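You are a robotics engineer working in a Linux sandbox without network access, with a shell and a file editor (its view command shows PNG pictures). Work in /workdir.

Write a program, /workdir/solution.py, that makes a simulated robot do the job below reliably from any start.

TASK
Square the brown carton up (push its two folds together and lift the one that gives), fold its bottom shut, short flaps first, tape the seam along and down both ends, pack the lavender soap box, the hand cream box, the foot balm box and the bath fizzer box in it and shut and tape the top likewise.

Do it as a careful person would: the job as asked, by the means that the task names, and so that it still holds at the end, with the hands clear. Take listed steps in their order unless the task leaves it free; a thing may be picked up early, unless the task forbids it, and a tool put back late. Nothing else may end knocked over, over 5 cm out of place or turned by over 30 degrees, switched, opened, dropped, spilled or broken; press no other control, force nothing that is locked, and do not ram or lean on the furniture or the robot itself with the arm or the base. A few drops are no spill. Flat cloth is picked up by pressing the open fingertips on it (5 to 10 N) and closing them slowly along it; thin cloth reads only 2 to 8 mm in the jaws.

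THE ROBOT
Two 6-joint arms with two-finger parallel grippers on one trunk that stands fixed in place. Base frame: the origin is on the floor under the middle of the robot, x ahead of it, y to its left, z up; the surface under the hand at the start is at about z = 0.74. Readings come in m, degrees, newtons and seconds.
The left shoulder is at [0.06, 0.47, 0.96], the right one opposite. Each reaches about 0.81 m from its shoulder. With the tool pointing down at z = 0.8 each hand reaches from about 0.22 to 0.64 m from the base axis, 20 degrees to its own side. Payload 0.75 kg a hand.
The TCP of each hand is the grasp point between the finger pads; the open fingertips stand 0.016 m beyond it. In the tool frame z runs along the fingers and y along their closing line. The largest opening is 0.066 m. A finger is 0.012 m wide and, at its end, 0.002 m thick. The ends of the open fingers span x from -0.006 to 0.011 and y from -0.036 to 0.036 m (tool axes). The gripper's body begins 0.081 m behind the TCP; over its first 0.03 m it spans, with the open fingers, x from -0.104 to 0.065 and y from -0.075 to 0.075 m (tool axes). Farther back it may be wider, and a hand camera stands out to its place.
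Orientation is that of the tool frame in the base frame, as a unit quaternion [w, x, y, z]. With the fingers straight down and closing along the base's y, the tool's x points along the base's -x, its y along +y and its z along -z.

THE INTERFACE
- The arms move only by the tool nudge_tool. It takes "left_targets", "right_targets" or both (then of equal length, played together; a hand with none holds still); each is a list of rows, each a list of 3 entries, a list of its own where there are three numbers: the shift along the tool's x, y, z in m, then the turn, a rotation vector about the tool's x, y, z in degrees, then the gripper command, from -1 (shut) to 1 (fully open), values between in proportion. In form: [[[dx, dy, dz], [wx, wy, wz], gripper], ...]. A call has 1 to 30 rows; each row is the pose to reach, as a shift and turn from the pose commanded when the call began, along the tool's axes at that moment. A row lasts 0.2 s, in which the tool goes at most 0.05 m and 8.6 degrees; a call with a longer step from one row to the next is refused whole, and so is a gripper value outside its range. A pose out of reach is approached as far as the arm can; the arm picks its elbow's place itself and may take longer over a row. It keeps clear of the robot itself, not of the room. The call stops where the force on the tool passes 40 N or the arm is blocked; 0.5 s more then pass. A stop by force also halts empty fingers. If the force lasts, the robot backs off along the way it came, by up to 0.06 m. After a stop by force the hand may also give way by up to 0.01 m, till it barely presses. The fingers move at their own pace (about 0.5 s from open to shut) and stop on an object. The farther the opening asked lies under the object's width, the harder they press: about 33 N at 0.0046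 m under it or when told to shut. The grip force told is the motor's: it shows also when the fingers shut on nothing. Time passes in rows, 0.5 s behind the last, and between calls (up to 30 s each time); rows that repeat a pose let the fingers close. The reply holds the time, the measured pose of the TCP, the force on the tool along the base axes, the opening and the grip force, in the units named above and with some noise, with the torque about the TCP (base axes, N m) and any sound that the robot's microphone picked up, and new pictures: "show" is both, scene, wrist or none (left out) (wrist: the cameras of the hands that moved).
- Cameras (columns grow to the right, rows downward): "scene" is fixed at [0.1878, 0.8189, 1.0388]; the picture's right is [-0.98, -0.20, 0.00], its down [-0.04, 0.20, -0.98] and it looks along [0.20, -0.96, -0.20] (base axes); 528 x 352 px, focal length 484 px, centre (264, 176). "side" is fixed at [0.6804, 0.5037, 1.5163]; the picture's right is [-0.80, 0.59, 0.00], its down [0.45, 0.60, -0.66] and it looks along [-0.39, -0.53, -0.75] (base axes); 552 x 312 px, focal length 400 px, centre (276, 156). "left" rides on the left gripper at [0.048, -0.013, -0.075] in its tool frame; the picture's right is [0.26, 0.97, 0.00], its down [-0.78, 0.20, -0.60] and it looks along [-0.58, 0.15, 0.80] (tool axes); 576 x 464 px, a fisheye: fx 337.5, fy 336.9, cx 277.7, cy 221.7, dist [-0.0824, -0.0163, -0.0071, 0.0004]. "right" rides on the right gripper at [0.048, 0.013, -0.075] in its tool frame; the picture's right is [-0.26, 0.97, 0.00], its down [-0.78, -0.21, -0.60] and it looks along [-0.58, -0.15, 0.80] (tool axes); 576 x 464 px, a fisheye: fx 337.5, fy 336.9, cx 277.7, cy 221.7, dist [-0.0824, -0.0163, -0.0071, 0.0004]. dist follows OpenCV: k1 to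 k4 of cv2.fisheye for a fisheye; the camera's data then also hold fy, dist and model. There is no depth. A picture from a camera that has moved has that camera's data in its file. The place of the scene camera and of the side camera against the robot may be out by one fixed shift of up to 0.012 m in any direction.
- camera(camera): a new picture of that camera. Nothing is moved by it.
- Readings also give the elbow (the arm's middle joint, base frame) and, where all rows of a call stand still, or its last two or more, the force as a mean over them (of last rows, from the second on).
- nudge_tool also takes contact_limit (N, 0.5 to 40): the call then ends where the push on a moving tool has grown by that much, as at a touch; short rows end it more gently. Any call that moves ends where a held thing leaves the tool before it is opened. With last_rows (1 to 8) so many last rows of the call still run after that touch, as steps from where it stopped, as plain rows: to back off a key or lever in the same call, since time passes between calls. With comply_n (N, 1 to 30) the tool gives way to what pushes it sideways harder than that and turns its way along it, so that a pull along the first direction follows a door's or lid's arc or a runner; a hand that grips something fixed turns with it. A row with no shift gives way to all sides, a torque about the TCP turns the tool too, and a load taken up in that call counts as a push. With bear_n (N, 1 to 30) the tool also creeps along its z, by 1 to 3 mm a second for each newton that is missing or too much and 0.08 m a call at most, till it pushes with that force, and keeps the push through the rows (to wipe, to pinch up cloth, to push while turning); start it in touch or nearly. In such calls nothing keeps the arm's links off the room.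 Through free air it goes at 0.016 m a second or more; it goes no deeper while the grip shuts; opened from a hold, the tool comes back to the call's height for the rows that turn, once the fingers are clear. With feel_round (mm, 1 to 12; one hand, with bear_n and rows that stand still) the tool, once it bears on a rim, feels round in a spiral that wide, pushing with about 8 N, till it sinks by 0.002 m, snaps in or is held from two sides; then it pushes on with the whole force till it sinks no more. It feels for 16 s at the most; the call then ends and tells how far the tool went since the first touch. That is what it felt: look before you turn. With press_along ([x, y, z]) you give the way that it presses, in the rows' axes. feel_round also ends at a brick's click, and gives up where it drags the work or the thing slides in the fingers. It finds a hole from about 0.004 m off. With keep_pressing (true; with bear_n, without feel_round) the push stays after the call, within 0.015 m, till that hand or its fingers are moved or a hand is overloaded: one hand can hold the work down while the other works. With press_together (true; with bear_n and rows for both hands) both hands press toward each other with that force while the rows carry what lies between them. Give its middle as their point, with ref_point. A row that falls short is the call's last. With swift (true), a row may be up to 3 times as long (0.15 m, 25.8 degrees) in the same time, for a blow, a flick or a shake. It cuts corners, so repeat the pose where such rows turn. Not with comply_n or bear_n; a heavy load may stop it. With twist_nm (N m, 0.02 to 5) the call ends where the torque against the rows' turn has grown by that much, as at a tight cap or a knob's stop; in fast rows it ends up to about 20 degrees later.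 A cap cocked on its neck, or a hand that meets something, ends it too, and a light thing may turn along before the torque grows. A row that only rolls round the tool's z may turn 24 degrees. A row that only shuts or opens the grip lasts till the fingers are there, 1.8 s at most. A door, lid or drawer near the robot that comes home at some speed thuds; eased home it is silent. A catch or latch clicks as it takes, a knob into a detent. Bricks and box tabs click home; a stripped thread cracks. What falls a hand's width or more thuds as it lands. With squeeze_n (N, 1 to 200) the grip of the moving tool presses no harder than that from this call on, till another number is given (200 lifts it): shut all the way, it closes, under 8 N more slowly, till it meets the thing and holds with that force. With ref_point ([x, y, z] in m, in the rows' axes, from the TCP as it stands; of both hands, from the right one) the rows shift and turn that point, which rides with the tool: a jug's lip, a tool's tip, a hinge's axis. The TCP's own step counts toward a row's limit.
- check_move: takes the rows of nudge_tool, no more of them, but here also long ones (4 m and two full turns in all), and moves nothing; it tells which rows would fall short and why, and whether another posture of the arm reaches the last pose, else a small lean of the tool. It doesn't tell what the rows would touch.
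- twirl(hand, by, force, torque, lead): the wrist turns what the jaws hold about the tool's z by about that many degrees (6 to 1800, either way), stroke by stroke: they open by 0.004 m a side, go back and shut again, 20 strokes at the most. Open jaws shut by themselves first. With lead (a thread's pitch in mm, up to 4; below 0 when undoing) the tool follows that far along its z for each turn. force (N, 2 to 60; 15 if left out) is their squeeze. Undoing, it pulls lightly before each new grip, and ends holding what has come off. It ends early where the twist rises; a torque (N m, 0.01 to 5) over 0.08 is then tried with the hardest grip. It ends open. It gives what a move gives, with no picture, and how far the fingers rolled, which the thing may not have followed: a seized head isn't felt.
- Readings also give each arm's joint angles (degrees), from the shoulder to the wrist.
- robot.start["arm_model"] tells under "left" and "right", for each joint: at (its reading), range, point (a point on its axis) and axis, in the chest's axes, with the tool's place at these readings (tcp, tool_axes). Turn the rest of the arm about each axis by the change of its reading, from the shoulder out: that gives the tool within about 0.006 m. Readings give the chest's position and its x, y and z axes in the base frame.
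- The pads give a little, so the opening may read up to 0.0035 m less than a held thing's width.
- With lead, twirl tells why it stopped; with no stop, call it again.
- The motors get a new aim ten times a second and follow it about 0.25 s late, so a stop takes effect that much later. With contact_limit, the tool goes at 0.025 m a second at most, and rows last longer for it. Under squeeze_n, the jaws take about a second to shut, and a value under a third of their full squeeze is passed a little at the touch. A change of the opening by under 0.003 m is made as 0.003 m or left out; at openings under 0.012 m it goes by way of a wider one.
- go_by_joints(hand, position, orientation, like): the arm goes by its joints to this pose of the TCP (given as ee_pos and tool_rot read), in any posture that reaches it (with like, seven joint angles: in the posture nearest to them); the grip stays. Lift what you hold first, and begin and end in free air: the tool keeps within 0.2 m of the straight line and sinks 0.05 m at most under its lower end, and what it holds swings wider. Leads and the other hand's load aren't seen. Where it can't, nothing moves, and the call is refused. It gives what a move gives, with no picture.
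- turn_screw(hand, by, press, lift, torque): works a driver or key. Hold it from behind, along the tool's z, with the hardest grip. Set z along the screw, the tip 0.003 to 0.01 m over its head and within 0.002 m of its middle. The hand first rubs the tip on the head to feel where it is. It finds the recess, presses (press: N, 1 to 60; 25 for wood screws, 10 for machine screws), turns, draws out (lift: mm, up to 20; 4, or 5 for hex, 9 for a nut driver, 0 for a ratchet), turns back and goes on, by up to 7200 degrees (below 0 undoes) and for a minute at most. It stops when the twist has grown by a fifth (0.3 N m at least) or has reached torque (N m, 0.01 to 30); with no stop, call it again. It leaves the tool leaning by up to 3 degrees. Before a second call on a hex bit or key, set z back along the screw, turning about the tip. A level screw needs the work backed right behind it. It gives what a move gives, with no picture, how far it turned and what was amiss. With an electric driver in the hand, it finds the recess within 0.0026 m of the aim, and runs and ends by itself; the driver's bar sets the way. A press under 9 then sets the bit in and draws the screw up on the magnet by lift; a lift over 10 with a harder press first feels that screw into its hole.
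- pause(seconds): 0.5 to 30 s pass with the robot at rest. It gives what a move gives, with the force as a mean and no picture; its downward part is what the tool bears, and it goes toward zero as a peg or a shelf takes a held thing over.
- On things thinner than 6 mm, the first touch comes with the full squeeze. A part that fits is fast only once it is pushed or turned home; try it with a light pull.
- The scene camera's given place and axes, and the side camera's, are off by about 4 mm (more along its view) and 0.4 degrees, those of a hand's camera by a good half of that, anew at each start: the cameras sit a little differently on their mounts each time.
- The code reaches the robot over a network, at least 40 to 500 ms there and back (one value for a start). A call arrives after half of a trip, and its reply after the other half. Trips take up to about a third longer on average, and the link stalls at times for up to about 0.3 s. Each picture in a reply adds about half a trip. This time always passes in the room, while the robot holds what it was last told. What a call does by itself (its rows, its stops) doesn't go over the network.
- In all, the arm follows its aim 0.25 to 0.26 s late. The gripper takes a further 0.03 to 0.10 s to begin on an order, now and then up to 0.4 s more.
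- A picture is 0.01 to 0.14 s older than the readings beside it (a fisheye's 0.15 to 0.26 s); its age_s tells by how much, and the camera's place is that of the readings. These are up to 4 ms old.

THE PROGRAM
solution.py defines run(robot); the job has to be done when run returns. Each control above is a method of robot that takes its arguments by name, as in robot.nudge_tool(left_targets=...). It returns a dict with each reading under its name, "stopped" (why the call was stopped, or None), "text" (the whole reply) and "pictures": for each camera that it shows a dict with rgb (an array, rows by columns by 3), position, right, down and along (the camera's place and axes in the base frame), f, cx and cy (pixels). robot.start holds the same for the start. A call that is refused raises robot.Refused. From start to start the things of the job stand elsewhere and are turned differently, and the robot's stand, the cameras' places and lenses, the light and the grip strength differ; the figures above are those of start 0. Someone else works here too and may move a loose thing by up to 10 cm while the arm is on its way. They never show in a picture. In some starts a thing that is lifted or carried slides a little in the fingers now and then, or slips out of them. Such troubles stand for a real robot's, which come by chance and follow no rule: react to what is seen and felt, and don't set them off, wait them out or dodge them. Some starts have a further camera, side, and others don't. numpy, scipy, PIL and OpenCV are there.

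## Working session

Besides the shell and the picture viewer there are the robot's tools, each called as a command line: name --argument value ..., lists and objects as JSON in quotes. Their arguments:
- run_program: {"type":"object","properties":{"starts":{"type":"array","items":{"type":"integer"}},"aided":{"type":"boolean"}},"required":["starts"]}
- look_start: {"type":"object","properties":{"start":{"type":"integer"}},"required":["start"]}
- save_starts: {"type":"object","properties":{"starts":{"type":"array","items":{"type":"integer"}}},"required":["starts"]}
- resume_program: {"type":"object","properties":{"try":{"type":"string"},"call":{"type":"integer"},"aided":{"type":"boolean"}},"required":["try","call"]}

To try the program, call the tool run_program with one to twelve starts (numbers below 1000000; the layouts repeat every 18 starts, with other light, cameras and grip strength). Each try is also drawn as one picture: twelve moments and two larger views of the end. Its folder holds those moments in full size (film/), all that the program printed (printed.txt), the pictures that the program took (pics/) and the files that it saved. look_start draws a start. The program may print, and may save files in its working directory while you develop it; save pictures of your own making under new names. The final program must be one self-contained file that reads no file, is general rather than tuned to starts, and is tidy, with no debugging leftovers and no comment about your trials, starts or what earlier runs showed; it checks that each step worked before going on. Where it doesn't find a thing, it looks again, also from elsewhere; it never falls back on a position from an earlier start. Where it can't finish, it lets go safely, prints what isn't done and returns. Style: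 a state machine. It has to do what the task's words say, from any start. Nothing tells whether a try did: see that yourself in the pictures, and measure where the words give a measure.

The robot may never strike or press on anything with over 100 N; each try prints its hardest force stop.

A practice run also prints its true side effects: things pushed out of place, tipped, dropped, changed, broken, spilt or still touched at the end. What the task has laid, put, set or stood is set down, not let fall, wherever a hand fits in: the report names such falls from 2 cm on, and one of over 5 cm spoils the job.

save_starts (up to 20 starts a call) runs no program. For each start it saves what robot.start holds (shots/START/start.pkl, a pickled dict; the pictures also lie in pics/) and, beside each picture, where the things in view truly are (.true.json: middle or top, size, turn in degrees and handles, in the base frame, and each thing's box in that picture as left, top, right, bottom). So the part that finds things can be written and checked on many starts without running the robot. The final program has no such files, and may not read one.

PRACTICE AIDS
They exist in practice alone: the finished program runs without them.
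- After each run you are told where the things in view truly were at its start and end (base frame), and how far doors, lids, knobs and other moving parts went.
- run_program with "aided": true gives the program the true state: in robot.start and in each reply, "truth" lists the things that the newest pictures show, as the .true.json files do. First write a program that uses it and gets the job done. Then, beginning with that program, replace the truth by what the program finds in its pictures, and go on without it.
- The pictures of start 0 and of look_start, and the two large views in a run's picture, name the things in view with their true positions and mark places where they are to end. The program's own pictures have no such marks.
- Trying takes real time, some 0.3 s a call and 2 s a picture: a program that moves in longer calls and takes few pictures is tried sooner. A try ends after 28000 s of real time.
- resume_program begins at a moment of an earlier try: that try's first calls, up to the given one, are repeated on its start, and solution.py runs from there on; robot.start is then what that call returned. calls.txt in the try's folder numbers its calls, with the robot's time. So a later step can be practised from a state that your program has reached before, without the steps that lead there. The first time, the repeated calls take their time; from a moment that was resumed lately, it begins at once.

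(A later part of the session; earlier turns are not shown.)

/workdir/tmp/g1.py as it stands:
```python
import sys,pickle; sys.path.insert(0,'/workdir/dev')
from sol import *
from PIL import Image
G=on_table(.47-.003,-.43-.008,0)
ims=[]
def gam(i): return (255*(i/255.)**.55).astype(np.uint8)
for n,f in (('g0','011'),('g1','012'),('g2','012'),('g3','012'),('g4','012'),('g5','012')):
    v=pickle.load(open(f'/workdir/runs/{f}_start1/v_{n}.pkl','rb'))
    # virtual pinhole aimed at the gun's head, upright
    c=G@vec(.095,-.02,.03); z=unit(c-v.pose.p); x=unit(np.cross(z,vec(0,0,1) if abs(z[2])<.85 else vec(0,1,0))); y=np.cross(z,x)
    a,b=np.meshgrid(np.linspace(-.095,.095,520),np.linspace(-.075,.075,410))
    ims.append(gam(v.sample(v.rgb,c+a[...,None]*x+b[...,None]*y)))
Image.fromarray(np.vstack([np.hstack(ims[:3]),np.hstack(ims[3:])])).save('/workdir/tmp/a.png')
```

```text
truly, at the start (base frame, m): brown carton middle [0.406, -0.129, 0.742], turned -107.0 degrees; lavender soap box middle [0.333, 0.228, 0.759], turned -19.0 degrees; brown carton inside top [0.363, -0.116, 0.813], turned -107.0 degrees; hand cream box middle [0.366, 0.306, 0.761], turned -19.0 degrees; foot balm box middle [0.462, 0.179, 0.758], turned -19.0 degrees; bath fizzer box middle [0.497, 0.257, 0.769], turned -19.0 degrees; brown carton left bottom flap middle [0.336, -0.076, 0.748], turned to 0.0 degrees (shut 90.0, open 0.0); brown carton front bottom flap middle [0.323, -0.103, 0.742], turned to 0.0 degrees (shut 90.0, open 0.0); brown carton back bottom flap middle [0.282, -0.237, 0.751], turned to 0.0 degrees (shut 90.0, open 0.0); brown carton left wall middle [0.415, -0.1, 0.748], turned to 2.0 degrees (shut 90.0, open 0.0); brown carton back wall middle [0.364, -0.263, 0.751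], turned to 178.0 degrees (shut 90.0, open 0.0); grey gift tray middle [0.41, 0.244, 0.746], turned -19.0 degrees; brown carton left top flap middle [0.494, -0.125, 0.748], turned to 0.0 degrees (shut 90.0, open 0.0); brown carton front top flap middle [0.488, -0.155, 0.742], turned to 0.0 degrees (shut 90.0, open 0.0); brown carton back top flap middle [0.447, -0.288, 0.751], turned to 0.0 degrees (shut 90.0, open 0.0); carton leaflet middle [0.727, -0.152, 0.873], turned -99.0 degrees
truly, at the end (base frame, m): brown carton middle [0.356, -0.175, 0.792], turned 160.0 degrees; lavender soap box middle [0.426, -0.148, 0.762], turned -109.0 degrees; brown carton inside top [0.381, -0.108, 0.748], turned 160.0 degrees; hand cream box middle [0.39, -0.069, 0.764], turned 160.0 degrees; foot balm box middle [0.316, -0.109, 0.761], turned -111.0 degrees; bath fizzer box middle [0.369, -0.123, 0.769], turned -20.0 degrees; grey gift tray middle [0.413, 0.254, 0.746], turned -20.0 degrees; brown carton front top flap middle [0.369, -0.142, 0.843], turned to 90.2 degrees (shut 90.0, open 0.0); brown carton left top flap middle [0.44, -0.131, 0.839], turned to 90.5 degrees (shut 90.0, open 0.0); brown carton right top flap middle [0.317, -0.083, 0.838], turned to 92.1 degrees (shut 90.0, open 0.0); brown carton left wall middle [0.474, -0.142, 0.792], turned to 87.2 degrees (shut 90.0, open 0.0); brown carton back top flap middle [0.388, -0.072, 0.843], turned to 90.4 degrees (shut 90.0, open 0.0); tape gun middle [0.604, -0.509, 0.769], turned -19.0 degrees; brown carton front bottom flap middle [0.369, -0.142, 0.742], turned to 90.0 degrees (shut 90.0, open 0.0)
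truly, parts that move: brown carton left bottom flap turns from 90 (shut) to 0 (open) degrees: 0 at the start, 0 to 159.5 on the way, 89.7 at the end; brown carton front bottom flap turns from 90 (shut) to 0 (open) degrees: 0 at the start, -0.7 to 90.6 on the way, 90 at the end; brown carton back bottom flap turns from 90 (shut) to 0 (open) degrees: 0 at the start, -6.9 to 90.6 on the way, 90 at the end; brown carton left wall turns from 90 (shut) to 0 (open) degrees: 2 at the start, 2 to 135 on the way, 87.2 at the end; brown carton back wall turns from 90 (shut) to 0 (open) degrees: 178 at the start, 45 to 178 on the way, 92.8 at the end; brown carton left top flap turns from 90 (shut) to 0 (open) degrees: 0 at the start, 0 to 149.4 on the way, 90.5 at the end; brown carton front top flap turns from 90 (shut) to 0 (open) degrees: 0 at the start, -152.9 to 90.4 on the way, 90.2 at the end; brown carton back top flap turns from 90 (shut) to 0 (open) degrees: 0 at the start, -154.5 to 90.4 on the way, 90.4 at the end
survey
calibrate
take stock
clear tray
align flat
  failed: a fingertip is held up
draw back
look again
align flat
sight flat
open flat
straighten
stand up
fold short flaps
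bend long flaps
fold long flaps
fetch gun
tape
tape end
return gun
check tape
turn over
spread flaps
pick box
set box
pick box
set box
pick box
set box
pick box
set box
fold short flaps
bend long flaps
fold long flaps
fetch gun
tape
tape end
return gun
check tape
clear carton
check gun
return tray
finish

start 64: the program ran to its end; ended at 1335 s after 607 calls; force stops 0; side effects: none; picture: runs/111_start64/film.png
truly, at the start (base frame, m): brown carton middle [0.361, -0.142, 0.742], turned -75.0 degrees; lavender soap box middle [0.398, 0.065, 0.759], turned 14.0 degrees; brown carton inside top [0.318, -0.154, 0.813], turned -75.0 degrees; hand cream box middle [0.382, 0.149, 0.761], turned 14.0 degrees; foot balm box middle [0.533, 0.095, 0.758], turned 14.0 degrees; bath fizzer box middle [0.519, 0.179, 0.769], turned 14.0 degrees; brown carton left wall middle [0.353, -0.113, 0.748], turned to 2.0 degrees (shut 90.0, open 0.0); brown carton left bottom flap middle [0.274, -0.135, 0.748], turned to 0.0 degrees (shut 90.0, open 0.0); brown carton front bottom flap middle [0.278, -0.165, 0.742], turned to 0.0 degrees (shut 90.0, open 0.0); grey gift tray middle [0.454, 0.121, 0.746], turned 14.0 degrees; brown carton left top flap middle [0.433, -0.091, 0.748], turned to 0.0 degrees (shut 90.0, open 0.0); brown carton front top flap middle [0.445, -0.119, 0.742], turned to 0.0 degrees (shut 90.0, open 0.0); brown carton back wall middle [0.398, -0.277, 0.751], turned to 178.0 degrees (shut 90.0, open 0.0); brown carton back bottom flap middle [0.315, -0.3, 0.751], turned to 0.0 degrees (shut 90.0, open 0.0); brown carton back top flap middle [0.482, -0.254, 0.751], turned to 0.0 degrees (shut 90.0, open 0.0); tape gun middle [0.433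, -0.467, 0.769], turned -9.0 degrees
truly, at the end (base frame, m): brown carton middle [0.363, -0.174, 0.792], turned 162.0 degrees; lavender soap box middle [0.431, -0.145, 0.762], turned 73.0 degrees; brown carton inside top [0.384, -0.106, 0.748], turned 162.0 degrees; hand cream box middle [0.398, -0.069, 0.764], turned -18.0 degrees; foot balm box middle [0.325, -0.104, 0.761], turned 73.0 degrees; bath fizzer box middle [0.373, -0.127, 0.768], turned -16.0 degrees; tape gun middle [0.434, -0.465, 0.769], turned -9.0 degrees; brown carton front top flap middle [0.374, -0.14, 0.843], turned to 90.3 degrees (shut 90.0, open 0.0); brown carton left top flap middle [0.445, -0.126, 0.839], turned to 90.3 degrees (shut 90.0, open 0.0); brown carton right top flap middle [0.319, -0.084, 0.838], turned to 91.7 degrees (shut 90.0, open 0.0); brown carton back top flap middle [0.39, -0.07, 0.843], turned to 90.4 degrees (shut 90.0, open 0.0); brown carton left wall middle [0.479, -0.136, 0.792], turned to 87.8 degrees (shut 90.0, open 0.0); brown carton front bottom flap middle [0.374, -0.14, 0.742], turned to 90.0 degrees (shut 90.0, open 0.0)
truly, parts that move: brown carton left wall turns from 90 (shut) to 0 (open) degrees: 2 at the start, 2 to 135 on the way, 87.8 at the end; brown carton left bottom flap turns from 90 (shut) to 0 (open) degrees: 0 at the start, 0 to 153.8 on the way, 89.7 at the end; brown carton front bottom flap turns from 90 (shut) to 0 (open) degrees: 0 at the start, -0.2 to 90.5 on the way, 90 at the end; brown carton left top flap turns from 90 (shut) to 0 (open) degrees: 0 at the start, 0 to 144.4 on the way, 90.3 at the end; brown carton front top flap turns from 90 (shut) to 0 (open) degrees: 0 at the start, -152.6 to 90.4 on the way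, 90.3 at the end; brown carton back wall turns from 90 (shut) to 0 (open) degrees: 178 at the start, 45 to 178 on the way, 92.2 at the end; brown carton back bottom flap turns from 90 (shut) to 0 (open) degrees: 0 at the start, -6.2 to 90.6 on the way, 90 at the end; brown carton back top flap turns from 90 (shut) to 0 (open) degrees: 0 at the start, -153.3 to 90.4 on the way, 90.4 at the end
survey
calibrate
take stock
clear tray
align flat
sight flat
open flat
straighten
stand up
fold short flaps
bend long flaps
fold long flaps
fetch gun
tape
tape end
return gun
check tape
turn over
spread flaps
pick box
set box
pick box
set box
pick box
set box
pick box
set box
fold short flaps
bend long flaps
fold long flaps
fetch gun
tape
tape end
return gun
check tape
clear carton
check gun
return tray
finish
```

View /workdir/runs/111_start53/film.png

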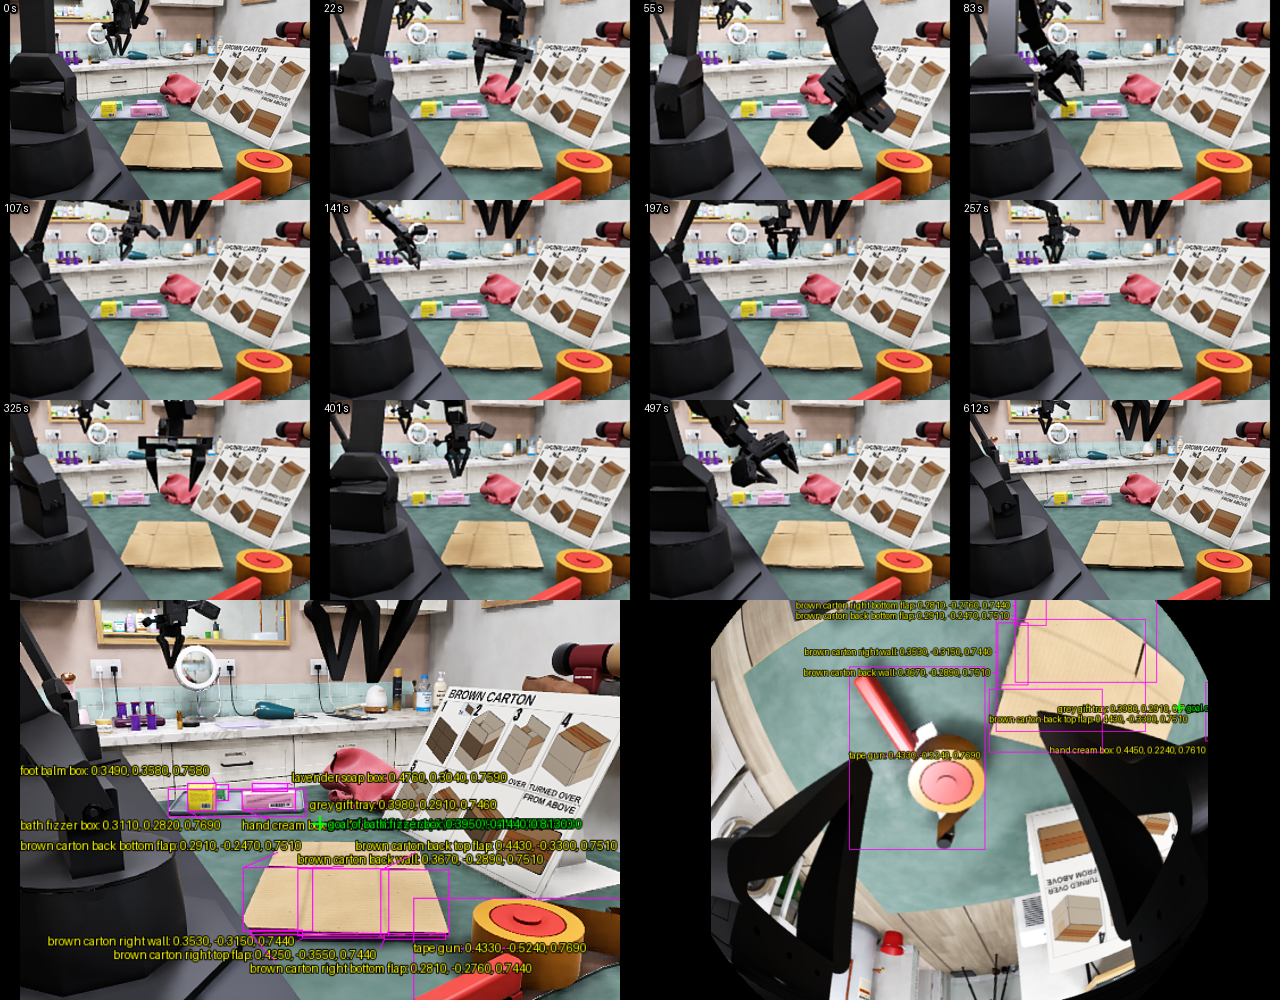

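```bash
cd /workdir && cp solution.py tmp/solution_run111.py && ls runs/111_start53 runs/111_start53/film; ls runs/111_start53/pics | grep png | tr '\n' ' '; grep -n "def slide" src/70_bench.py; sed -n 325,395p src/70_bench.py
```

```text
runs/111_start53:
calls.txt
film
film.png
pics
printed.txt
solution.py

runs/111_start53/film:
00_0s.png
01_22s.png
02_55s.png
03_83s.png
04_107s.png
05_141s.png
06_197s.png
07_257s.png
08_325s.png
09_401s.png
10_497s.png
11_612s.png
000_left.png 000_right.png 000_scene.png 000_side.png 003_left.png 005_right.png 009_left.png 011_right.png 015_left.png 018_right.png 023_right.png 028_right.png 035_right.png 039_right.png 044_right.png 048_right.png 052_right.png 056_right.png 060_right.png 064_right.png 071_left.png 076_left.png 082_left.png 086_left.png 091_left.png 094_left.png 098_left.png 103_left.png 107_left.png 110_left.png 114_left.png 117_left.png 121_left.png 138_left.png 142_left.png 145_left.png 167_right.png 172_right.png 177_left.png 181_left.png 184_left.png 206_right.png 211_right.png 217_left.png 220_left.png 223_left.png 245_right.png 250_right.png 256_left.png 259_left.png 263_left.png 281_right.png 284_right.png 287_right.png 292_left.png 295_left.png 340:    def slide(self, way, grips, force, *without, riders=()):
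380:    def slide_tray(self, goal):
        return True

    def restore_gun(self):
        """See that the tape gun lies in its place. If it has fallen, bring it there and lay it roll upward."""
        for _ in range(9):
            self.find_gun([])
            if self.gun_is_home():
                return
            if self.gun_at_hand():
                self.take_gun()
                self.empty_hand("right")
            elif not self.right_gun():
                self.draw_gun()
        raise Trouble("the tape gun is not back in its place")

    def slide(self, way, grips, force, *without, riders=()):
        """Press on a thing, between the blocks that ride on it, and take it along a way.

        grips: for each hand, points on the thing and tool axes to choose from. Returns False if a hand cannot
        follow the way."""
        def ease(hand, path):
            room = min([STAND.distance(pose.shifted(0, 0, -0.025) @ HAND_BODY) for pose in path]
                       + [block.distance(path[2] @ hand_points(SHUT)) for block in riders])
            return room > 0 and min(room / 0.015, self.ease([(hand, hand_points(SHUT), path)], *without))

        paths = {hand: easiest((dragging(way, point, R) for point, R in choices), lambda path: ease(hand, path))
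                 for hand, choices in grips.items()}
        if not all(paths.values()):
            return False
        self.take_up([(hand, None, path) for hand, path in paths.items()], (SHUT, SHUT))
        self.move(**{hand: path[1] for hand, path in paths.items()}, speed=0.06)
        self.settle(*paths)
        presses = dict.fromkeys(paths, 6.0)
        for _ in range(3):
            self.move(**{hand: path[2].amended(press=presses[hand]) for hand, path in paths.items()},
                      speed=0.025, hold=2)
            expect(all(self.arms[hand].miss(path[2])[2] < 0.012 for hand, path in paths.items()),
                   "a fingertip is held up")
            lacks = {hand: self.arms[hand].lack(force) for hand in paths}
            presses = {hand: np.clip(presses[hand] + lacks[hand], -4, 16) for hand in paths}
            if max(map(abs, lacks.values())) < 2.5:
                break
        paths = {hand: [touch.amended(press=presses[hand]) for touch in path[2:]] for hand, path in paths.items()}
        self.move(**paths, speed=0.06, turn=20, hold=1)
        leads = {hand: np.zeros(3) for hand in paths}
        for _ in range(3):
            misses = {hand: self.arms[hand].miss(path[-1]) * (1, 1, 0) for hand, path in paths.items()}
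            if max(map(np.linalg.norm, misses.values())) < 0.008:
                break
            leads = {hand: np.clip(leads[hand] - misses[hand], -0.03, 0.03) for hand in paths}
            if self.lead(**{hand: path[-1].amended(leads[hand]) for hand, path in paths.items()}, speed=0.04, hold=1):
                break
        self.rise(*paths, height=0.07)
        return True

    def slide_tray(self, goal):
        """Slide the tray, with what is on it, by a fingertip near its middle."""
        own = ("tray", *self.boxes)
        way = slide_way(self.tray, goal, lambda place: self.clearance(place @ block_points(*TRAY_BLOCK), *own))
        expect(way, "there is no way to slide the tray")
        boxes = [Block(place, *box_block(BOXES[name])) for name, place in self.boxes.items()]
        spots = sorted(product(np.arange(-0.07, 0.071, 0.005), np.arange(-0.04, 0.041, 0.005), [TRAY_FLOOR]),
                       key=np.linalg.norm)
        spots = [spot for spot in spots if self.table.depth([self.tray @ spot, goal @ spot]) > 0.025]
        fingers = hand_points(SHUT)
        for hand, gap in product(HANDS, (0.011, 0.008, 0.004)):
            axes = [aim(heading, 8, roll) for heading in (SIDE[hand] * 45, SIDE[hand] * 90, 0)
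                    for roll in (90, -90, 180)]
            grips = ((spot, R) for spot in spots for R in axes
                     if all(box.distance(placed(FINGERTIP, R, self.tray @ spot) @ fingers) > gap for box in boxes))
            if self.slide(way, {hand: islice(grips, 60)}, 11, *own, riders=boxes):
```

```bash
cd /workdir && cat tmp/rc.py; sed -n 125,150p runs/111_start53/calls.txt | cut -c1-260; tail -22 runs/111_start53/calls.txt | cut -c1-260; cat src/20_motion.py
```

```text
"""rc.py run start a b : read TCP, command error and force per call"""
import sys; sys.path.insert(0,'/workdir/dev')
from sol import *
R=np.loadtxt('/workdir/runs/%s_start%s/rec.txt'%tuple(sys.argv[1:3])); a,b=map(int,sys.argv[3:5])
for n in range(a,b+1):
    s='%d'%n
    for r in R[R[:,0]==n]:
        h=HANDS[int(r[1])]
        if len(sys.argv)>5 and h[0] not in sys.argv[5]: continue
        P,S=forward(h,r[8:14]),forward(h,r[2:8])
        s+='  %s %s e%s F%s q5=%d'%(h[0],np.round(1e3*P.p).astype(int),np.round(1e3*(P.p-S.p)).astype(int),np.round(r[14:17]).astype(int),r[12])
    if len(s)>5: print(re.sub(r'\s+',' ',s).replace('[ ','['))
125 293.9 s nudge_tool
126 295.2 s nudge_tool
127 297.6 s nudge_tool
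128 299.0 s nudge_tool
129 301.4 s nudge_tool
130 307.9 s nudge_tool
131 310.1 s nudge_tool
132 311.6 s nudge_tool
133 315.5 s nudge_tool
134 316.8 s pause
135 317.1 s camera
136 323.9 s nudge_tool
137 325.3 s nudge_tool
138 326.6 s pause
139 326.9 s camera
140 330.5 s nudge_tool
141 335.7 s nudge_tool
142 337.9 s nudge_tool
143 339.2 s pause
144 339.5 s camera
145 341.6 s nudge_tool
146 342.8 s pause
147 343.1 s camera
148 345.2 s nudge_tool
149 346.5 s pause
150 346.8 s camera
239 569.0 s nudge_tool
240 570.3 s pause
241 570.6 s camera
242 573.0 s nudge_tool
243 574.3 s pause
244 574.6 s camera
245 577.9 s nudge_tool
246 581.3 s nudge_tool
247 582.6 s pause
248 582.9 s camera
249 584.9 s nudge_tool
250 586.2 s pause
251 586.5 s camera
252 588.6 s nudge_tool
253 595.1 s nudge_tool
254 597.5 s nudge_tool
255 599.5 s nudge_tool
256 600.5 s go_by_joints
257 603.6 s nudge_tool
258 604.6 s go_by_joints
259 611.0 s nudge_tool
260 612.0 s nudge_tool


# ------------------------------------------------------------------ motion

ROW_TIME, ROW_SHIFT, ROW_TURN, LONGEST_ROW = 0.2, 0.04, 6.5, vec(0.049, 8.4)
FELL_SHORT = "a row fell short"
OPEN, SHUT = 0.066, 0.0
FINGERTIP = vec(0.004, 0, 0.016)
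NO_LOAD = np.zeros((0, 3))
JOINT_STIFFNESS = vec(1.25, 4.0, 3.5, 0.7, 1.5, 0.5)  # N m a degree
STRETCHED_ELBOW = 14


class Arm:
    """One arm. Poses are true ones; `errors` tells how the motors' readings differ from them."""

    def __init__(self, hand, reply):
        self.hand = hand
        self.errors = np.zeros(15)
        self.reply = reply
        self.sent, self.unsure = self.read_pose(), False
        self.opening = OPEN
        self.holds, self.load, self.source = None, NO_LOAD, None
        self.trim = np.zeros(6)
        self.drift = np.zeros(6)
        self.gains = None
        self.lens = View(reply["pictures"][hand], self)
        self.q = self.joints()

    def read_pose(self):
        w, x, y, z = self.reply[self.hand + "_tool_rot"]
        return Pose(self.reply[self.hand + "_ee_pos"], Rotation.from_quat([x, y, z, w]).as_matrix())

    def read_joints(self):
        told = np.delete(self.reply[self.hand + "_joint angles"], 2) * JOINT_SIGN[self.hand]
        q = inverse(self.hand, self.read_pose(), told)
        return q if q is not None and np.abs(q - told).max() < 1 else told

    def joints(self):
        return self.read_joints() + self.errors[:6]

    def place(self, q):
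        return forward(self.hand, q).shifted(self.errors[6:9])

    def solve(self, pose, near=None):
        return inverse(self.hand, pose.shifted(-self.errors[6:9]), near)

    @property
    def pose(self):
        """Where the tool is."""
        return self.place(self.joints())

    @property
    def target(self):
        """Where the tool was last asked to be."""
        return self.place(self.q)

    @property
    def width(self):
        return self.reply[self.hand + "_width"]

    @property
    def force(self):
        return np.array(self.reply[self.hand + "_ft_force"])

    def has_grip(self):
        """Whether there is still something between the fingers."""
        return self.width > 0.012

    def miss(self, touch):
        """From where a touch should be to where that point of the tool is."""
        return self.pose @ touch.point - touch.at

    def slopes(self, q, point):
        """How a point of the tool moves with each joint, in m a radian."""
        return np.array([self.place(q + e) @ point - self.place(q) @ point
                         for e in 0.01 * np.eye(6)]) / np.radians(0.01)

    def give(self, q, force, point):
        """How far the soft joints have to be overdriven to push with this force at a point of the tool."""
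        return self.slopes(q, point) @ force / JOINT_STIFFNESS

    def stiffness(self, point):
        """The force it takes to displace a point of the tool, in N a metre."""
        slopes = self.slopes(self.q, point)
        return np.linalg.inv(slopes.T @ (np.radians(1 / JOINT_STIFFNESS)[:, None] * slopes))

    def lack(self, force):
        """How much harder to press down for this force. Near its shoulder, more of the arm's reading is friction."""
        reach = np.linalg.norm((self.target.p - SHOULDER[self.hand])[:2])
        return np.clip((force + np.interp(reach, (0.3, 0.6), (6, 0)) - self.force[2]) / 1.35, -12, 6)

    def pushing(self, pose):
        """The pose to ask for so that the tool pushes as a touch demands."""
        q = self.solve(pose, self.q) if isinstance(pose, Touch) else None
        return pose if q is None else self.place(q + self.give(q, pose.force, pose.point))

    def lag(self, q):
        """How far the joints are expected to rest from their command, by weight and friction."""
        shoulder, elbow = gravity_load(self.hand, q)
        sag = vec(0, 0.14 * shoulder - 0.5, 0.1 * elbow - 0.3, 0.1, 0.1, 0)
        friction = vec(0.08, 0.2 + 0.08 * abs(shoulder), 0.28, 0.25, 0.2, 0.2)
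        return sag - friction * self.drift

    def turn(self, change):
        """Note which way the joints go. A trim outlasts neither a reversal nor a long way."""
        drift = np.clip(self.drift + change / 0.3, -1, 1)
        self.trim, self.drift = self.trim * np.exp(-0.7 * np.abs(drift - self.drift) - np.abs(change).max() / 30), drift

    def command(self, q):
        """The pose to send so that the joints come to q. It steps over a straight wrist, on which a row would stall."""
        self.turn(q - self.q)
        self.q = q
        sent = q - self.errors[:6] - self.lag(q) + self.trim
        sent[4] = np.copysign(max(abs(sent[4]), 1.5), sent[4])
        return forward(self.hand, sent)

    def astray(self):
        """Whether the tool is farther from its command than soft joints can explain."""
        distance, angle = self.read_pose().gap(self.sent)
        return distance > 0.07 or angle > 14

    def halted(self, sent):
        """Take over the pose at which a call was stopped. A stop also lets an idle arm go slack."""
        self.sent, self.unsure = sent, True
        q = inverse(self.hand, self.sent, self.read_joints())
        q = (self.read_joints() if q is None else q) + self.errors[:6] - self.trim
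        self.q = q + self.lag(q)


class Rig:
    """The two arms and their cameras."""

    def __init__(self, robot):
        self.robot = robot
        self.arms = {hand: Arm(hand, robot.start) for hand in HANDS}
        self.left, self.right = self.arms["left"], self.arms["right"]
        self.heard = ""

    def call(self, name, **arguments):
        reply = getattr(self.robot, name)(**arguments)
        for arm in self.arms.values():
            if arm.hand + "_ee_pos" in reply:
                arm.reply = reply
        self.heard += " ".join(re.findall(r"heard:( .*)", reply["text"]))
        return reply

    def wait(self, seconds=0.5):
        self.call("pause", seconds=seconds)

    def look(self, hand):
        """A picture from a hand's camera, taken when the hand has come to rest."""
        self.wait()
        return View(self.call("camera", camera=hand)["pictures"][hand], self.arms[hand])

    def play(self, tracks, **options):
        """Run rows of (joints, opening) for one or both hands. Returns why it stopped, or None."""
        arms = [self.arms[hand] for hand in tracks]
        poses, openings = [[arm.sent for arm in arms]], [None]
        for row in zip(*tracks.values()):
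            last, new = poses[-1], [arm.command(q) for arm, (q, _) in zip(arms, row)]
            count = int(np.max([np.array(a.gap(b)) / LONGEST_ROW for a, b in zip(last, new)])) + 1
            poses += [[a.toward(b, (i + 1) / count) for a, b in zip(last, new)] for i in range(count)]
            openings += [[opening for _, opening in row]] * count
        first, leeway = 0, 0.02
        while first < len(poses) - 1:
            paths, rows = list(zip(*poses[first:first + 29])), {}
            for arm, path, widths in zip(arms, paths, zip(*openings[first + 1:first + 29])):
                steps = [path[0].inv() @ pose for pose in path[1:]]
                rows[arm.hand
                     + "_targets"] = [[s.p.tolist(), to_rotvec(s.R).tolist(), float(np.clip(2 * w / OPEN - 1, -1, 1))]
                                               for s, w in zip(steps, widths)]
                arm.opening = widths[-1]
            reply = self.call("nudge_tool", **rows, **options)
            stopped, short = reply["stopped"], re.search(r"\(row (\d+):.*? short by ([\d.]+) m and ([\d.]+)",
                                                         reply["text"])
            count = int(short.group(1)) if short else len(paths[0]) - 1
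            first += count
            leeway -= max(float(short.group(2)), 0.004 * float(short.group(3)), 0.004) if short else 0
            for arm, path in zip(arms, paths):
                arm.sent = self.stopped_at(arm, path, reply["text"]) if stopped else path[count]
                if arm.astray():
                    arm.sent, leeway = arm.read_pose(), -1
                arm.unsure |= bool(short)
            if stopped or leeway < 0:
                for arm in self.arms.values() if stopped else arms:
                    arm.halted(arm.sent if arm in arms else arm.read_pose())
                return stopped or FELL_SHORT
        return None

    @staticmethod
    def stopped_at(arm, poses, text):
        """The commanded pose after a stop: the measured one, or the point on the rows' line nearest to it."""
        here = arm.read_pose()
        row = re.search(r"in row (\d+)", text)
        if "on the row's line" not in text or not row:
            return here
        poses, nearest = poses[:int(row.group(1)) + 1], []
        for a, b in zip(poses, poses[1:]):
            step = b.p - a.p
            nearest.append(a.toward(b, np.clip((here.p - a.p) @ step / (step @ step + 1e-12), 0, 1)))
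        return min(nearest, key=lambda pose: np.linalg.norm(pose.p - here.p))

    def anchor(self, hand):
        """In free air: if the commanded pose is in doubt, as after a stop, command the present one outright."""
        arm = self.arms[hand]
        if not arm.unsure and np.all(np.array(arm.pose.gap(arm.target)) < (0.028, 3.5)):
            return
        q = arm.joints()
        if q[2] < STRETCHED_ELBOW:
            q += (0, -12, 20, 0, -8, 0)
        pose, like = arm.command(q), np.insert((q - arm.errors[:6]) * JOINT_SIGN[hand], 2, 0)
        with suppress(self.robot.Refused):
            self.call("go_by_joints", hand=hand, position=pose.p.tolist(), like=like.tolist(),
                      orientation=np.roll(Rotation.from_matrix(pose.R).as_quat(), 1).tolist())
            arm.sent, arm.unsure = pose, False

    def move(self, *paths, **options):
        """Like lead, where nothing should stop the hands."""
        stopped = self.lead(*paths, **options)
        expect(not stopped, f"the hands were stopped: {stopped}")

    def lead(self, left=None, right=None, speed=0.12, turn=30.0, hold=0, opening=None, **options):
        """Straight lines through poses (one, or a list) for one or both hands, in step.

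        Returns why they stopped, or None."""
        paths = {hand: list(map(self.arms[hand].pushing, path if isinstance(path, list) else [path]))
                 for hand, path in zip(HANDS, (left, right)) if path is not None}
        tracks = {hand: [] for hand in paths}
        last = {hand: self.arms[hand].target for hand in paths}
        for k in range(max(map(len, paths.values()))):
            goal = {hand: path[min(k, len(path) - 1)] for hand, path in paths.items()}
            distance, angle = np.max([last[hand].gap(goal[hand]) for hand in paths], axis=0)
            count = max(1, int(np.ceil(max(distance / min(speed * ROW_TIME, ROW_SHIFT * 0.8),
                                           angle / min(turn * ROW_TIME, ROW_TURN)) - 1e-3)))
            for hand, track in tracks.items():
                arm = self.arms[hand]
                for i in range(count):
                    q = arm.solve(last[hand].toward(goal[hand], (i + 1) / count), track[-1][0] if track else arm.q)
                    if joint_margin(q - arm.errors[:6] if q is not None else None) < 0:
                        raise Trouble(f"the {hand} hand cannot reach {np.round(goal[hand].p, 3)}")
                    track.append((q, arm.opening if opening is None else opening))
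            last = goal
        return self.play({hand: track + track[-1:] * hold for hand, track in tracks.items()}, **options)

    def swing(self, hand, postures):
        """Go by the joints through these postures."""
        arm, track = self.arms[hand], []
        for last, q in zip([arm.q] + postures, postures):
            fine = [arm.place(between) for between in np.linspace(last, q, 9)]
            distance, angle = 8 * np.max([a.gap(b) for a, b in zip(fine, fine[1:])], axis=0)
            straight = np.abs(np.linspace(last[4], q[4], 50) - arm.errors[4]).min() < 4
            rows = max(distance / (ROW_SHIFT * 0.8), angle / ROW_TURN, np.abs(q - last).max() / 8,
                       1) * (1.5 if straight else 1)
            track += list(np.linspace(last, q, 1 + int(np.ceil(rows)))[1:])
        return self.play({hand: [(q, arm.opening) for q in track]})

    def grip(self, hand, opening, hold=4, **options):
        return self.play({hand: [(self.arms[hand].q, opening)] * hold}, **options)

    def settle(self, *hands, within=0.002):
        """In free air: trim the command till the tool rests where it was asked to."""
        for _ in range(4):
            off = [self.arms[hand] for hand in hands]
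            off = [arm for arm in off if np.any(np.array(arm.pose.gap(arm.target)) > (within, 1.0))]
            if not off:
                return
            for arm in off:
                change, trim = arm.q - arm.joints(), arm.trim
                arm.turn(change * (np.abs(change) > 0.1))
                arm.trim = np.clip(trim + 0.8 * change, -2.5, 2.5)
            self.play({arm.hand: [(arm.q, arm.opening)] * 2 for arm in off})
```

```bash
cd /workdir && cat tmp/use.sh dev/g1.py tmp/mont.py; sed -i "s/^UNTIL=.*/UNTIL=['open_flat','look_again']/" dev/cfg.py; bash tmp/use.sh g1; ls snaps | head -3; ls snaps | wc -l; ls runs/111_start54/pics | grep png | tr '\n' ' '; cat runs/111_start54/pics/005_right.json
```

```text
#!/bin/bash
printf "import sys\nsys.dont_write_bytecode=True\nsys.path.insert(0,'/workdir/dev')\nfrom $1 import run\n" > /workdir/solution.py
"""run the real states with logging; settings in dev/cfg.py"""
from lab import *
import cfg, traceback
J=None
def wrap_method(cls,name,after):
    f=getattr(cls,name)
    def g(*a,**k):
        r=f(*a,**k); after(r,*a,**k); return r
    setattr(cls,name,g)
def draw(view,parts,name):
    im=np.ascontiguousarray(view.rgb).copy()
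    for p in outline(view,parts)[1]: cv2.circle(im,(int(p[0]),int(p[1])),1,(255,0,0),-1)
    Image.fromarray(im).save(name)
def fitted(r,c,views,*a,**k):
    n=J.robot.n
    log('   fit#%d'%n,r[0].rim.p,'yaw %.1f skew %.1f'%(r[0].rim.yaw,r[0].skew),np.round(r[0].angles),'share %.2f n %d'%r[1:],'moved',np.round(1e3*(r[0].rim.p-c.rim.p)[:2]))
    if not os.path.exists('fit_%03d.pkl'%n): pickle.dump((c,views,J.robot.truth),open('fit_%03d.pkl'%n,'wb'))
    for v in views: draw(v,r[0].parts(),'f_%03d_%s.png'%(n,v.hand))
def packed(job):
    t=job.robot.truth; U=cfg.true_rim(job)
    for n in BOXES:
        if n not in job.boxes and n in t: log('   ',n,'in carton',np.round(1e3*(U.inv()@np.array(t[n]['centre'])-(0,0,FLOOR))),'yaw %.0f'%wrap(t[n]['yaw']-U.yaw),'tilt',t[n].get('tilt'))
def things(job,tag):
    tap=job.robot; cams=[c for c in ('side','scene') if c in CAMS]
    pic(job,'scene',tag); t=tap.truth; fr=tap.fresh
    if job.carton is None and job.flat is not None:
        F=true_flat(job); log('   flat true',F.p,'%.1f'%F.yaw,'est-true',np.round((job.flat.p-F.p)*1e3),'%.1f'%(job.flat.yaw-F.yaw))
    elif job.carton is not None:
        try: truth_box(job,off=(0,0,0),cams=cams)
        except Exception as e: log('   no truth box',e)
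        c=job.carton; log('   est centre',c.rim@vec(0,0,-.0505),'yaw %.1f skew %.1f'%(c.rim.yaw,c.skew),np.round(c.angles))
    if tag=='set_box' and not job.boxes: packed(job)
    if tag in ('take_stock','clear_tray','return_tray','spread_flaps','look_again'):
        g=t['grey gift tray']; log('   tray true',g['centre'],g['yaw'],'est-true',np.round((job.tray.p-g['centre'])*1e3))
        for n,p in job.boxes.items(): log('   ',n,t[n]['centre'],t[n]['yaw'],np.round((p.p-t[n]['centre'])[:2]*1e3),'%.0f'%(wrap(4*(p.yaw-t[n]['yaw']))/4))
def run(robot):
    global J,CAMS
    J,label=begin(robot); J.robot.verbose=cfg.VERBOSE
    CAMS=getattr(J,'cams',None) or list(robot.start['pictures']); J.cams=CAMS
    wrap_method(Carton,'search',fitted)
    def init(s,*a):
        Exception.__init__(s,*a); log('   TROUBLE',*a,[f.name for f in traceback.extract_stack() if 'sol.py' in f.filename][-5:]); st(J)
    Trouble.__init__=init
    if hasattr(cfg,'hook'): cfg.hook(J,globals())
    state=getattr(cfg,'FROM',None) or label or 'survey'; first=True
    try:
        while state and (first or state not in cfg.UNTIL):
            if not first: snap(J,state)
            first=False; t0=time.process_time(); was=state
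            state=J.step(state); log('   cpu %.1f'%(time.process_time()-t0))
            if was not in ('survey','fetch_gun','tape','pick_box') or state=='draw_back':
                try: things(J,was)
                except Exception as e: log('   things failed',repr(e))
        if state: snap(J,state)
    except Exception: log(traceback.format_exc())
import sys
from PIL import Image, ImageDraw
# usage: mont.py out cols scale files...
out,cols,sc=sys.argv[1],int(sys.argv[2]),float(sys.argv[3]); fs=sys.argv[4:]
ims=[Image.open(f).convert('RGB') for f in fs]
w=int(max(i.width for i in ims)*sc);h=int(max(i.height for i in ims)*sc)
m=Image.new('RGB',(w*cols,h*((len(ims)+cols-1)//cols)))
for k,(i,f) in enumerate(zip(ims,fs)):
    i=i.resize((int(i.width*sc),int(i.height*sc)),Image.LANCZOS)
    d=ImageDraw.Draw(i); d.rectangle([0,0,110,12],fill='black'); d.text((2,0),f.split('/')[-1][:-4],fill='yellow')
    m.paste(i,(w*(k%cols),h*(k//cols)))
m.save(out)
10.9_0.288_-0.201_1.122_0.282_0.161_1.122.pkl
1000.4_0.296_-0.458_1.057_0.313_0.041_0.916.pkl
1001.3_0.195_-0.055_0.956_0.305_0.022_1.008.pkl
453
000_left.png 000_right.png 000_scene.png 000_side.png 003_left.png 005_right.png 009_left.png 011_right.png 015_left.png 017_right.png 023_right.png 028_right.png 035_right.png 039_right.png 043_right.png 047_right.png 052_right.png 056_right.png 059_right.png 063_right.png 070_left.png 075_left.png 082_left.png 086_left.png 091_left.png 094_left.png 098_left.png 101_left.png 105_left.png 119_left.png 123_left.png 126_left.png 147_right.png 152_right.png 155_right.png 161_left.png 166_left.png 170_left.png 191_left.png 194_right.png 212_left.png 215_right.png 226_left.png 229_right.png 250_left.png 255_right.png 269_left.png 273_right.png 297_left.png 300_right.png 313_right.png 316_right.png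 320_right.png 333_right.png 337_right.png 390_left.png 396_right.png 416_left.png 420_right.png 433_left.png 436_right.png 447_left.png 451_right.png 455_left.png 478_left.png 502_left.png 525_left.png 545_left.png 548_right.png 561_left.png 565_right.png 585_left.png 589_right.png 603_right.png 606_right.png 609_right.png 618_right.png 622_right.png 674_left.png 678_right.png 681_right.png 684_right.png 687_right.png 690_left.png 693_left.png 710_left.png 713_left.png {"position": [0.2614, -0.1885, 1.1682], "right": [0.246, 0.9664, -0.0742], "down": [0.9301, -0.2138, 0.2987], "along": [0.2728, -0.1426, -0.9515], "f": 337.5, "cx": 277.7, "cy": 221.7, "fy": 336.9, "dist": [-0.0824, -0.0163, -0.0071, 0.0004], "model": "fisheye", "age_s": 0.184}
```

run_program --starts '[53,61]' --aided true

```text
start 53: the program ran to its end; ended at 396 s after 167 calls; force stops 0; side effects: care tray was pushed out of place; picture: runs/112_start53/film.png
truly, at the start (base frame, m): lavender soap box middle [0.462, 0.116, 0.759], turned 159.0 degrees; brown carton inside top [0.388, -0.148, 0.813], turned -118.0 degrees; hand cream box middle [0.426, 0.039, 0.761], turned 159.0 degrees; foot balm box middle [0.336, 0.171, 0.758], turned 159.0 degrees; bath fizzer box middle [0.297, 0.095, 0.769], turned 159.0 degrees; grey gift tray middle [0.384, 0.104, 0.746], turned 159.0 degrees; brown carton left bottom flap middle [0.369, -0.103, 0.748], turned to 0.0 degrees (shut 90.0, open 0.0); brown carton front bottom flap middle [0.351, -0.128, 0.742], turned to 0.0 degrees (shut 90.0, open 0.0); brown carton left wall middle [0.442, -0.142, 0.748], turned to 2.0 degrees (shut 90.0, open 0.0); brown carton back bottom flap middle [0.285, -0.251, 0.751], turned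 to 0.0 degrees (shut 90.0, open 0.0); brown carton right bottom flap middle [0.274, -0.279, 0.744], turned to -0.0 degrees (shut 90.0, open 0.0); brown carton back wall middle [0.361, -0.292, 0.751], turned to 178.0 degrees (shut 90.0, open 0.0); brown carton right wall middle [0.346, -0.318, 0.744], turned to 2.0 degrees (shut 90.0, open 0.0); brown carton back top flap middle [0.437, -0.333, 0.751], turned to 0.0 degrees (shut 90.0, open 0.0); brown carton left top flap middle [0.514, -0.181, 0.748], turned to 0.0 degrees (shut 90.0, open 0.0); brown carton front top flap middle [0.503, -0.21, 0.742], turned to 0.0 degrees (shut 90.0, open 0.0)
truly, at the end (base frame, m): brown carton middle [0.375, -0.05, 0.742], turned -89.0 degrees; lavender soap box middle [0.47, 0.31, 0.759], turned 159.0 degrees; brown carton inside top [0.331, -0.05, 0.813], turned -89.0 degrees; hand cream box middle [0.434, 0.233, 0.761], turned 159.0 degrees; foot balm box middle [0.343, 0.364, 0.758], turned 159.0 degrees; bath fizzer box middle [0.305, 0.287, 0.769], turned 159.0 degrees; tape gun middle [0.433, -0.524, 0.769], turned 12.0 degrees; grey gift tray middle [0.392, 0.297, 0.746], turned 159.0 degrees; brown carton right bottom flap middle [0.294, -0.221, 0.744], turned to -0.0 degrees (shut 90.0, open 0.0); brown carton right wall middle [0.377, -0.22, 0.744], turned to 2.0 degrees (shut 90.0, open 0.0); brown carton back bottom flap middle [0.29, -0.191, 0.751], turned to 0.0 degrees (shut 90.0, open 0.0); brown carton back wall middle [0.376, -0.19, 0.751], turned to 178.0 degrees (shut 90.0, open 0.0); brown carton right top flap middle [0.459, -0.219, 0.744], turned to -0.0 degrees (shut 90.0, open 0.0); brown carton back top flap middle [0.463, -0.189, 0.751], turned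 to 0.0 degrees (shut 90.0, open 0.0)
truly, parts that move: brown carton left bottom flap turns from 90 (shut) to 0 (open) degrees: 0 at the start, 0 to 0 on the way, 0 at the end; brown carton front bottom flap turns from 90 (shut) to 0 (open) degrees: 0 at the start, 0 to 0 on the way, 0 at the end; brown carton left wall turns from 90 (shut) to 0 (open) degrees: 2 at the start, 2 to 2 on the way, 2 at the end; brown carton back bottom flap turns from 90 (shut) to 0 (open) degrees: 0 at the start, 0 to 0 on the way, 0 at the end; brown carton right bottom flap turns from 90 (shut) to 0 (open) degrees: -0 at the start, -0 to -0 on the way, -0 at the end; brown carton back wall turns from 90 (shut) to 0 (open) degrees: 178 at the start, 178 to 178 on the way, 178 at the end; brown carton right wall turns from 90 (shut) to 0 (open) degrees: 2 at the start, 2 to 2 on the way, 2 at the end; brown carton back top flap turns from 90 (shut) to 0 (open) degrees: 0 at the start, 0 to 0 on the way, 0 at the end

start 61: the program ran to its end; ended at 265 s after 127 calls; force stops 0; side effects: care tray was pushed out of place; picture: runs/112_start61/film.png
truly, at the start (base frame, m): brown carton middle [0.406, -0.129, 0.742], turned -107.0 degrees; lavender soap box middle [0.333, 0.228, 0.759], turned -19.0 degrees; brown carton inside top [0.363, -0.116, 0.813], turned -107.0 degrees; hand cream box middle [0.366, 0.306, 0.761], turned -19.0 degrees; foot balm box middle [0.462, 0.179, 0.758], turned -19.0 degrees; bath fizzer box middle [0.497, 0.257, 0.769], turned -19.0 degrees; brown carton left bottom flap middle [0.336, -0.076, 0.748], turned to 0.0 degrees (shut 90.0, open 0.0); brown carton front bottom flap middle [0.323, -0.103, 0.742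], turned to 0.0 degrees (shut 90.0, open 0.0); brown carton back bottom flap middle [0.282, -0.237, 0.751], turned to 0.0 degrees (shut 90.0, open 0.0); brown carton left wall middle [0.415, -0.1, 0.748], turned to 2.0 degrees (shut 90.0, open 0.0); brown carton back wall middle [0.364, -0.263, 0.751], turned to 178.0 degrees (shut 90.0, open 0.0); grey gift tray middle [0.41, 0.244, 0.746], turned -19.0 degrees; brown carton left top flap middle [0.494, -0.125, 0.748], turned to 0.0 degrees (shut 90.0, open 0.0); brown carton front top flap middle [0.488, -0.155, 0.742], turned to 0.0 degrees (shut 90.0, open 0.0); brown carton back top flap middle [0.447, -0.288, 0.751], turned to 0.0 degrees (shut 90.0, open 0.0); carton leaflet middle [0.727, -0.152, 0.873], turned -99.0 degrees
truly, at the end (base frame, m): brown carton middle [0.407, -0.129, 0.742], turned -107.0 degrees; lavender soap box middle [0.345, 0.322, 0.759], turned -18.0 degrees; brown carton inside top [0.364, -0.116, 0.813], turned -107.0 degrees; hand cream box middle [0.377, 0.401, 0.761], turned -18.0 degrees; foot balm box middle [0.474, 0.273, 0.758], turned -18.0 degrees; bath fizzer box middle [0.509, 0.352, 0.769], turned -18.0 degrees; brown carton back wall middle [0.365, -0.263, 0.751], turned to 178.0 degrees (shut 90.0, open 0.0); brown carton left bottom flap middle [0.337, -0.076, 0.748], turned to 0.0 degrees (shut 90.0, open 0.0); brown carton left wall middle [0.415, -0.1, 0.748], turned to 2.0 degrees (shut 90.0, open 0.0); brown carton back bottom flap middle [0.283, -0.237, 0.751], turned to 0.0 degrees (shut 90.0, open 0.0); brown carton back top flap middle [0.448, -0.288, 0.751], turned to 0.0 degrees (shut 90.0, open 0.0); brown carton front bottom flap middle [0.324, -0.104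, 0.742], turned to 0.0 degrees (shut 90.0, open 0.0); brown carton left top flap middle [0.494, -0.124, 0.748], turned to 0.0 degrees (shut 90.0, open 0.0); brown carton front top flap middle [0.489, -0.154, 0.742], turned to 0.0 degrees (shut 90.0, open 0.0); carton leaflet middle [0.727, -0.152, 0.873], turned -99.0 degrees; tape gun middle [0.589, -0.507, 0.769], turned -19.0 degrees
truly, parts that move: brown carton left bottom flap turns from 90 (shut) to 0 (open) degrees: 0 at the start, 0 to 0 on the way, 0 at the end; brown carton front bottom flap turns from 90 (shut) to 0 (open) degrees: 0 at the start, 0 to 0 on the way, 0 at the end; brown carton back bottom flap turns from 90 (shut) to 0 (open) degrees: 0 at the start, 0 to 0 on the way, 0 at the end; brown carton left wall turns from 90 (shut) to 0 (open) degrees: 2 at the start, 2 to 2 on the way, 2 at the end; brown carton back wall turns from 90 (shut) to 0 (open) degrees: 178 at the start, 178 to 178 on the way, 178 at the end; brown carton left top flap turns from 90 (shut) to 0 (open) degrees: 0 at the start, 0 to 0 on the way, 0 at the end; brown carton front top flap turns from 90 (shut) to 0 (open) degrees: 0 at the start, 0 to 0 on the way, 0 at the end; brown carton back top flap turns from 90 (shut) to 0 (open) degrees: 0 at the start, 0 to 0 on the way, 0 at the end
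```

```bash
cd /workdir && for s in 53 61; do echo == $s; ls runs/112_start$s | tr '\n' ' ' | cut -c1-400; echo; cut -c1-220 runs/112_start$s/log.txt | tail -70; done
```

```text
== 53
calls.txt film film.png log.txt pics printed.txt rec.txt solution.py v_099_calibrate.png v_101_take_stock.png v_122_clear_tray.png v_136_align_flat.png v_166_sight_flat.png 

>> survey
   cpu 1.4
SNAP calibrate call 16 t 19.2
>> calibrate
   cpu 7.6
   flat true [ 0.428 -0.169  0.74 ] -118.0 est-true [-1. -2.  0.] 0.2
SNAP take_stock call 100 t 221.8
>> take stock
   match 0.55  True
   match 0.51  True
   match 0.59  True
   match 0.39  True
   cpu 9.3
   flat true [ 0.428 -0.169  0.74 ] -118.0 est-true [-1. -2.  0.] 0.2
   tray true [0.384, 0.104, 0.746] 159.0 est-true [ 6.  4. -6.]
    bath fizzer box [0.297, 0.095, 0.769] 159.0 [7. 8.] -2
    foot balm box [0.336, 0.171, 0.758] 159.0 [9. 5.] -4
    hand cream box [0.426, 0.039, 0.761] 159.0 [1. 3.] -3
    lavender soap box [0.462, 0.116, 0.759] 159.0 [ 6. -0.] -3
SNAP clear_tray call 102 t 233.0
>> clear tray
   match 0.53 gap 2 True
   match 0.39 gap 2 True
   match 0.60 gap 0 True
   match 0.34 gap 1 True
   cpu 3.2
   flat true [ 0.428 -0.169  0.74 ] -118.0 est-true [-1. -2.  0.] 0.2
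   tray true [0.392, 0.297, 0.746] 159.0 est-true [ 9.  3. -6.]
    bath fizzer box [0.305, 0.287, 0.769] 159.0 [8. 8.] -1
    foot balm box [0.343, 0.364, 0.758] 159.0 [11.  5.] -1
    hand cream box [0.434, 0.233, 0.761] 159.0 [4. 2.] -3
    lavender soap box [0.47, 0.31, 0.759] 159.0 [ 7. -0.] -2
SNAP align_flat call 123 t 273.0
>> align flat
   cpu 0.5
   flat true [ 0.376 -0.049  0.74 ] -89.0 est-true [-1. -1.  0.] -1.0
SNAP sight_flat call 137 t 309.9
>> sight flat
   cpu 6.4
   flat true [ 0.376 -0.049  0.74 ] -89.0 est-true [ 3. -1.  0.] -1.0
SNAP open_flat call 167 t 395.8
== 61
calls.txt film film.png log.txt pics printed.txt rec.txt solution.py v_086_calibrate.png v_088_take_stock.png v_109_clear_tray.png v_120_align_flat.png v_126_draw_back.png 

>> survey
   cpu 1.4
SNAP calibrate call 16 t 17.7
>> calibrate
   cpu 6.9
   flat true [ 0.406 -0.129  0.74 ] -107.0 est-true [ 1. -5.  0.] 0.4
SNAP take_stock call 87 t 180.9
>> take stock
   match 0.41  True
   match 0.41  True
   match 0.40  True
   match 0.44  True
   cpu 8.0
   flat true [ 0.406 -0.129  0.74 ] -107.0 est-true [ 1. -5.  0.] 0.4
   tray true [0.41, 0.244, 0.746] -19.0 est-true [ 1.  2. -6.]
    bath fizzer box [0.497, 0.257, 0.769] -19.0 [-3.  0.] 1
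    foot balm box [0.462, 0.179, 0.758] -19.0 [-1.  1.] -1
    hand cream box [0.366, 0.306, 0.761] -19.0 [ 1. -0.] 0
    lavender soap box [0.333, 0.228, 0.759] -19.0 [1. 1.] -1
SNAP clear_tray call 89 t 190.5
>> clear tray
   match 0.42 gap 1 True
   match 0.43 gap 2 True
   match 0.43 gap 1 True
   match 0.50 gap 1 True
   cpu 3.2
   flat true [ 0.406 -0.129  0.74 ] -107.0 est-true [ 1. -5.  0.] 0.4
   tray true [0.422, 0.338, 0.746] -18.0 est-true [ 1.  2. -6.]
    bath fizzer box [0.509, 0.352, 0.769] -18.0 [-2.  0.] -2
    foot balm box [0.474, 0.273, 0.758] -18.0 [-0.  2.] -2
    hand cream box [0.377, 0.401, 0.761] -18.0 [ 2. -0.] -1
    lavender soap box [0.345, 0.322, 0.759] -18.0 [1. 2.] 0
SNAP align_flat call 110 t 228.9
>> align flat
   TROUBLE a fingertip is held up ['step', 'align_flat', 'slide', 'expect']
#119 t=253.8  l e[ 3.2 -5.2 10.6] 1.4° F[ 1.9 -2.8 -1. ] w0.0 r e[0.7 1.3 3.9] 0.9° F[-0.7 -0.5  0.2] w0.0
>>   failed: a fingertip is held up
   cpu 0.4
   flat true [ 0.407 -0.129  0.74 ] -107.0 est-true [ 0. -5.  0.] 0.4
SNAP draw_back call 121 t 255.4
>> draw back
   cpu 0.0
   flat true [ 0.407 -0.129  0.74 ] -107.0 est-true [ 0. -5.  0.] 0.4
SNAP look_again call 127 t 264.6
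```

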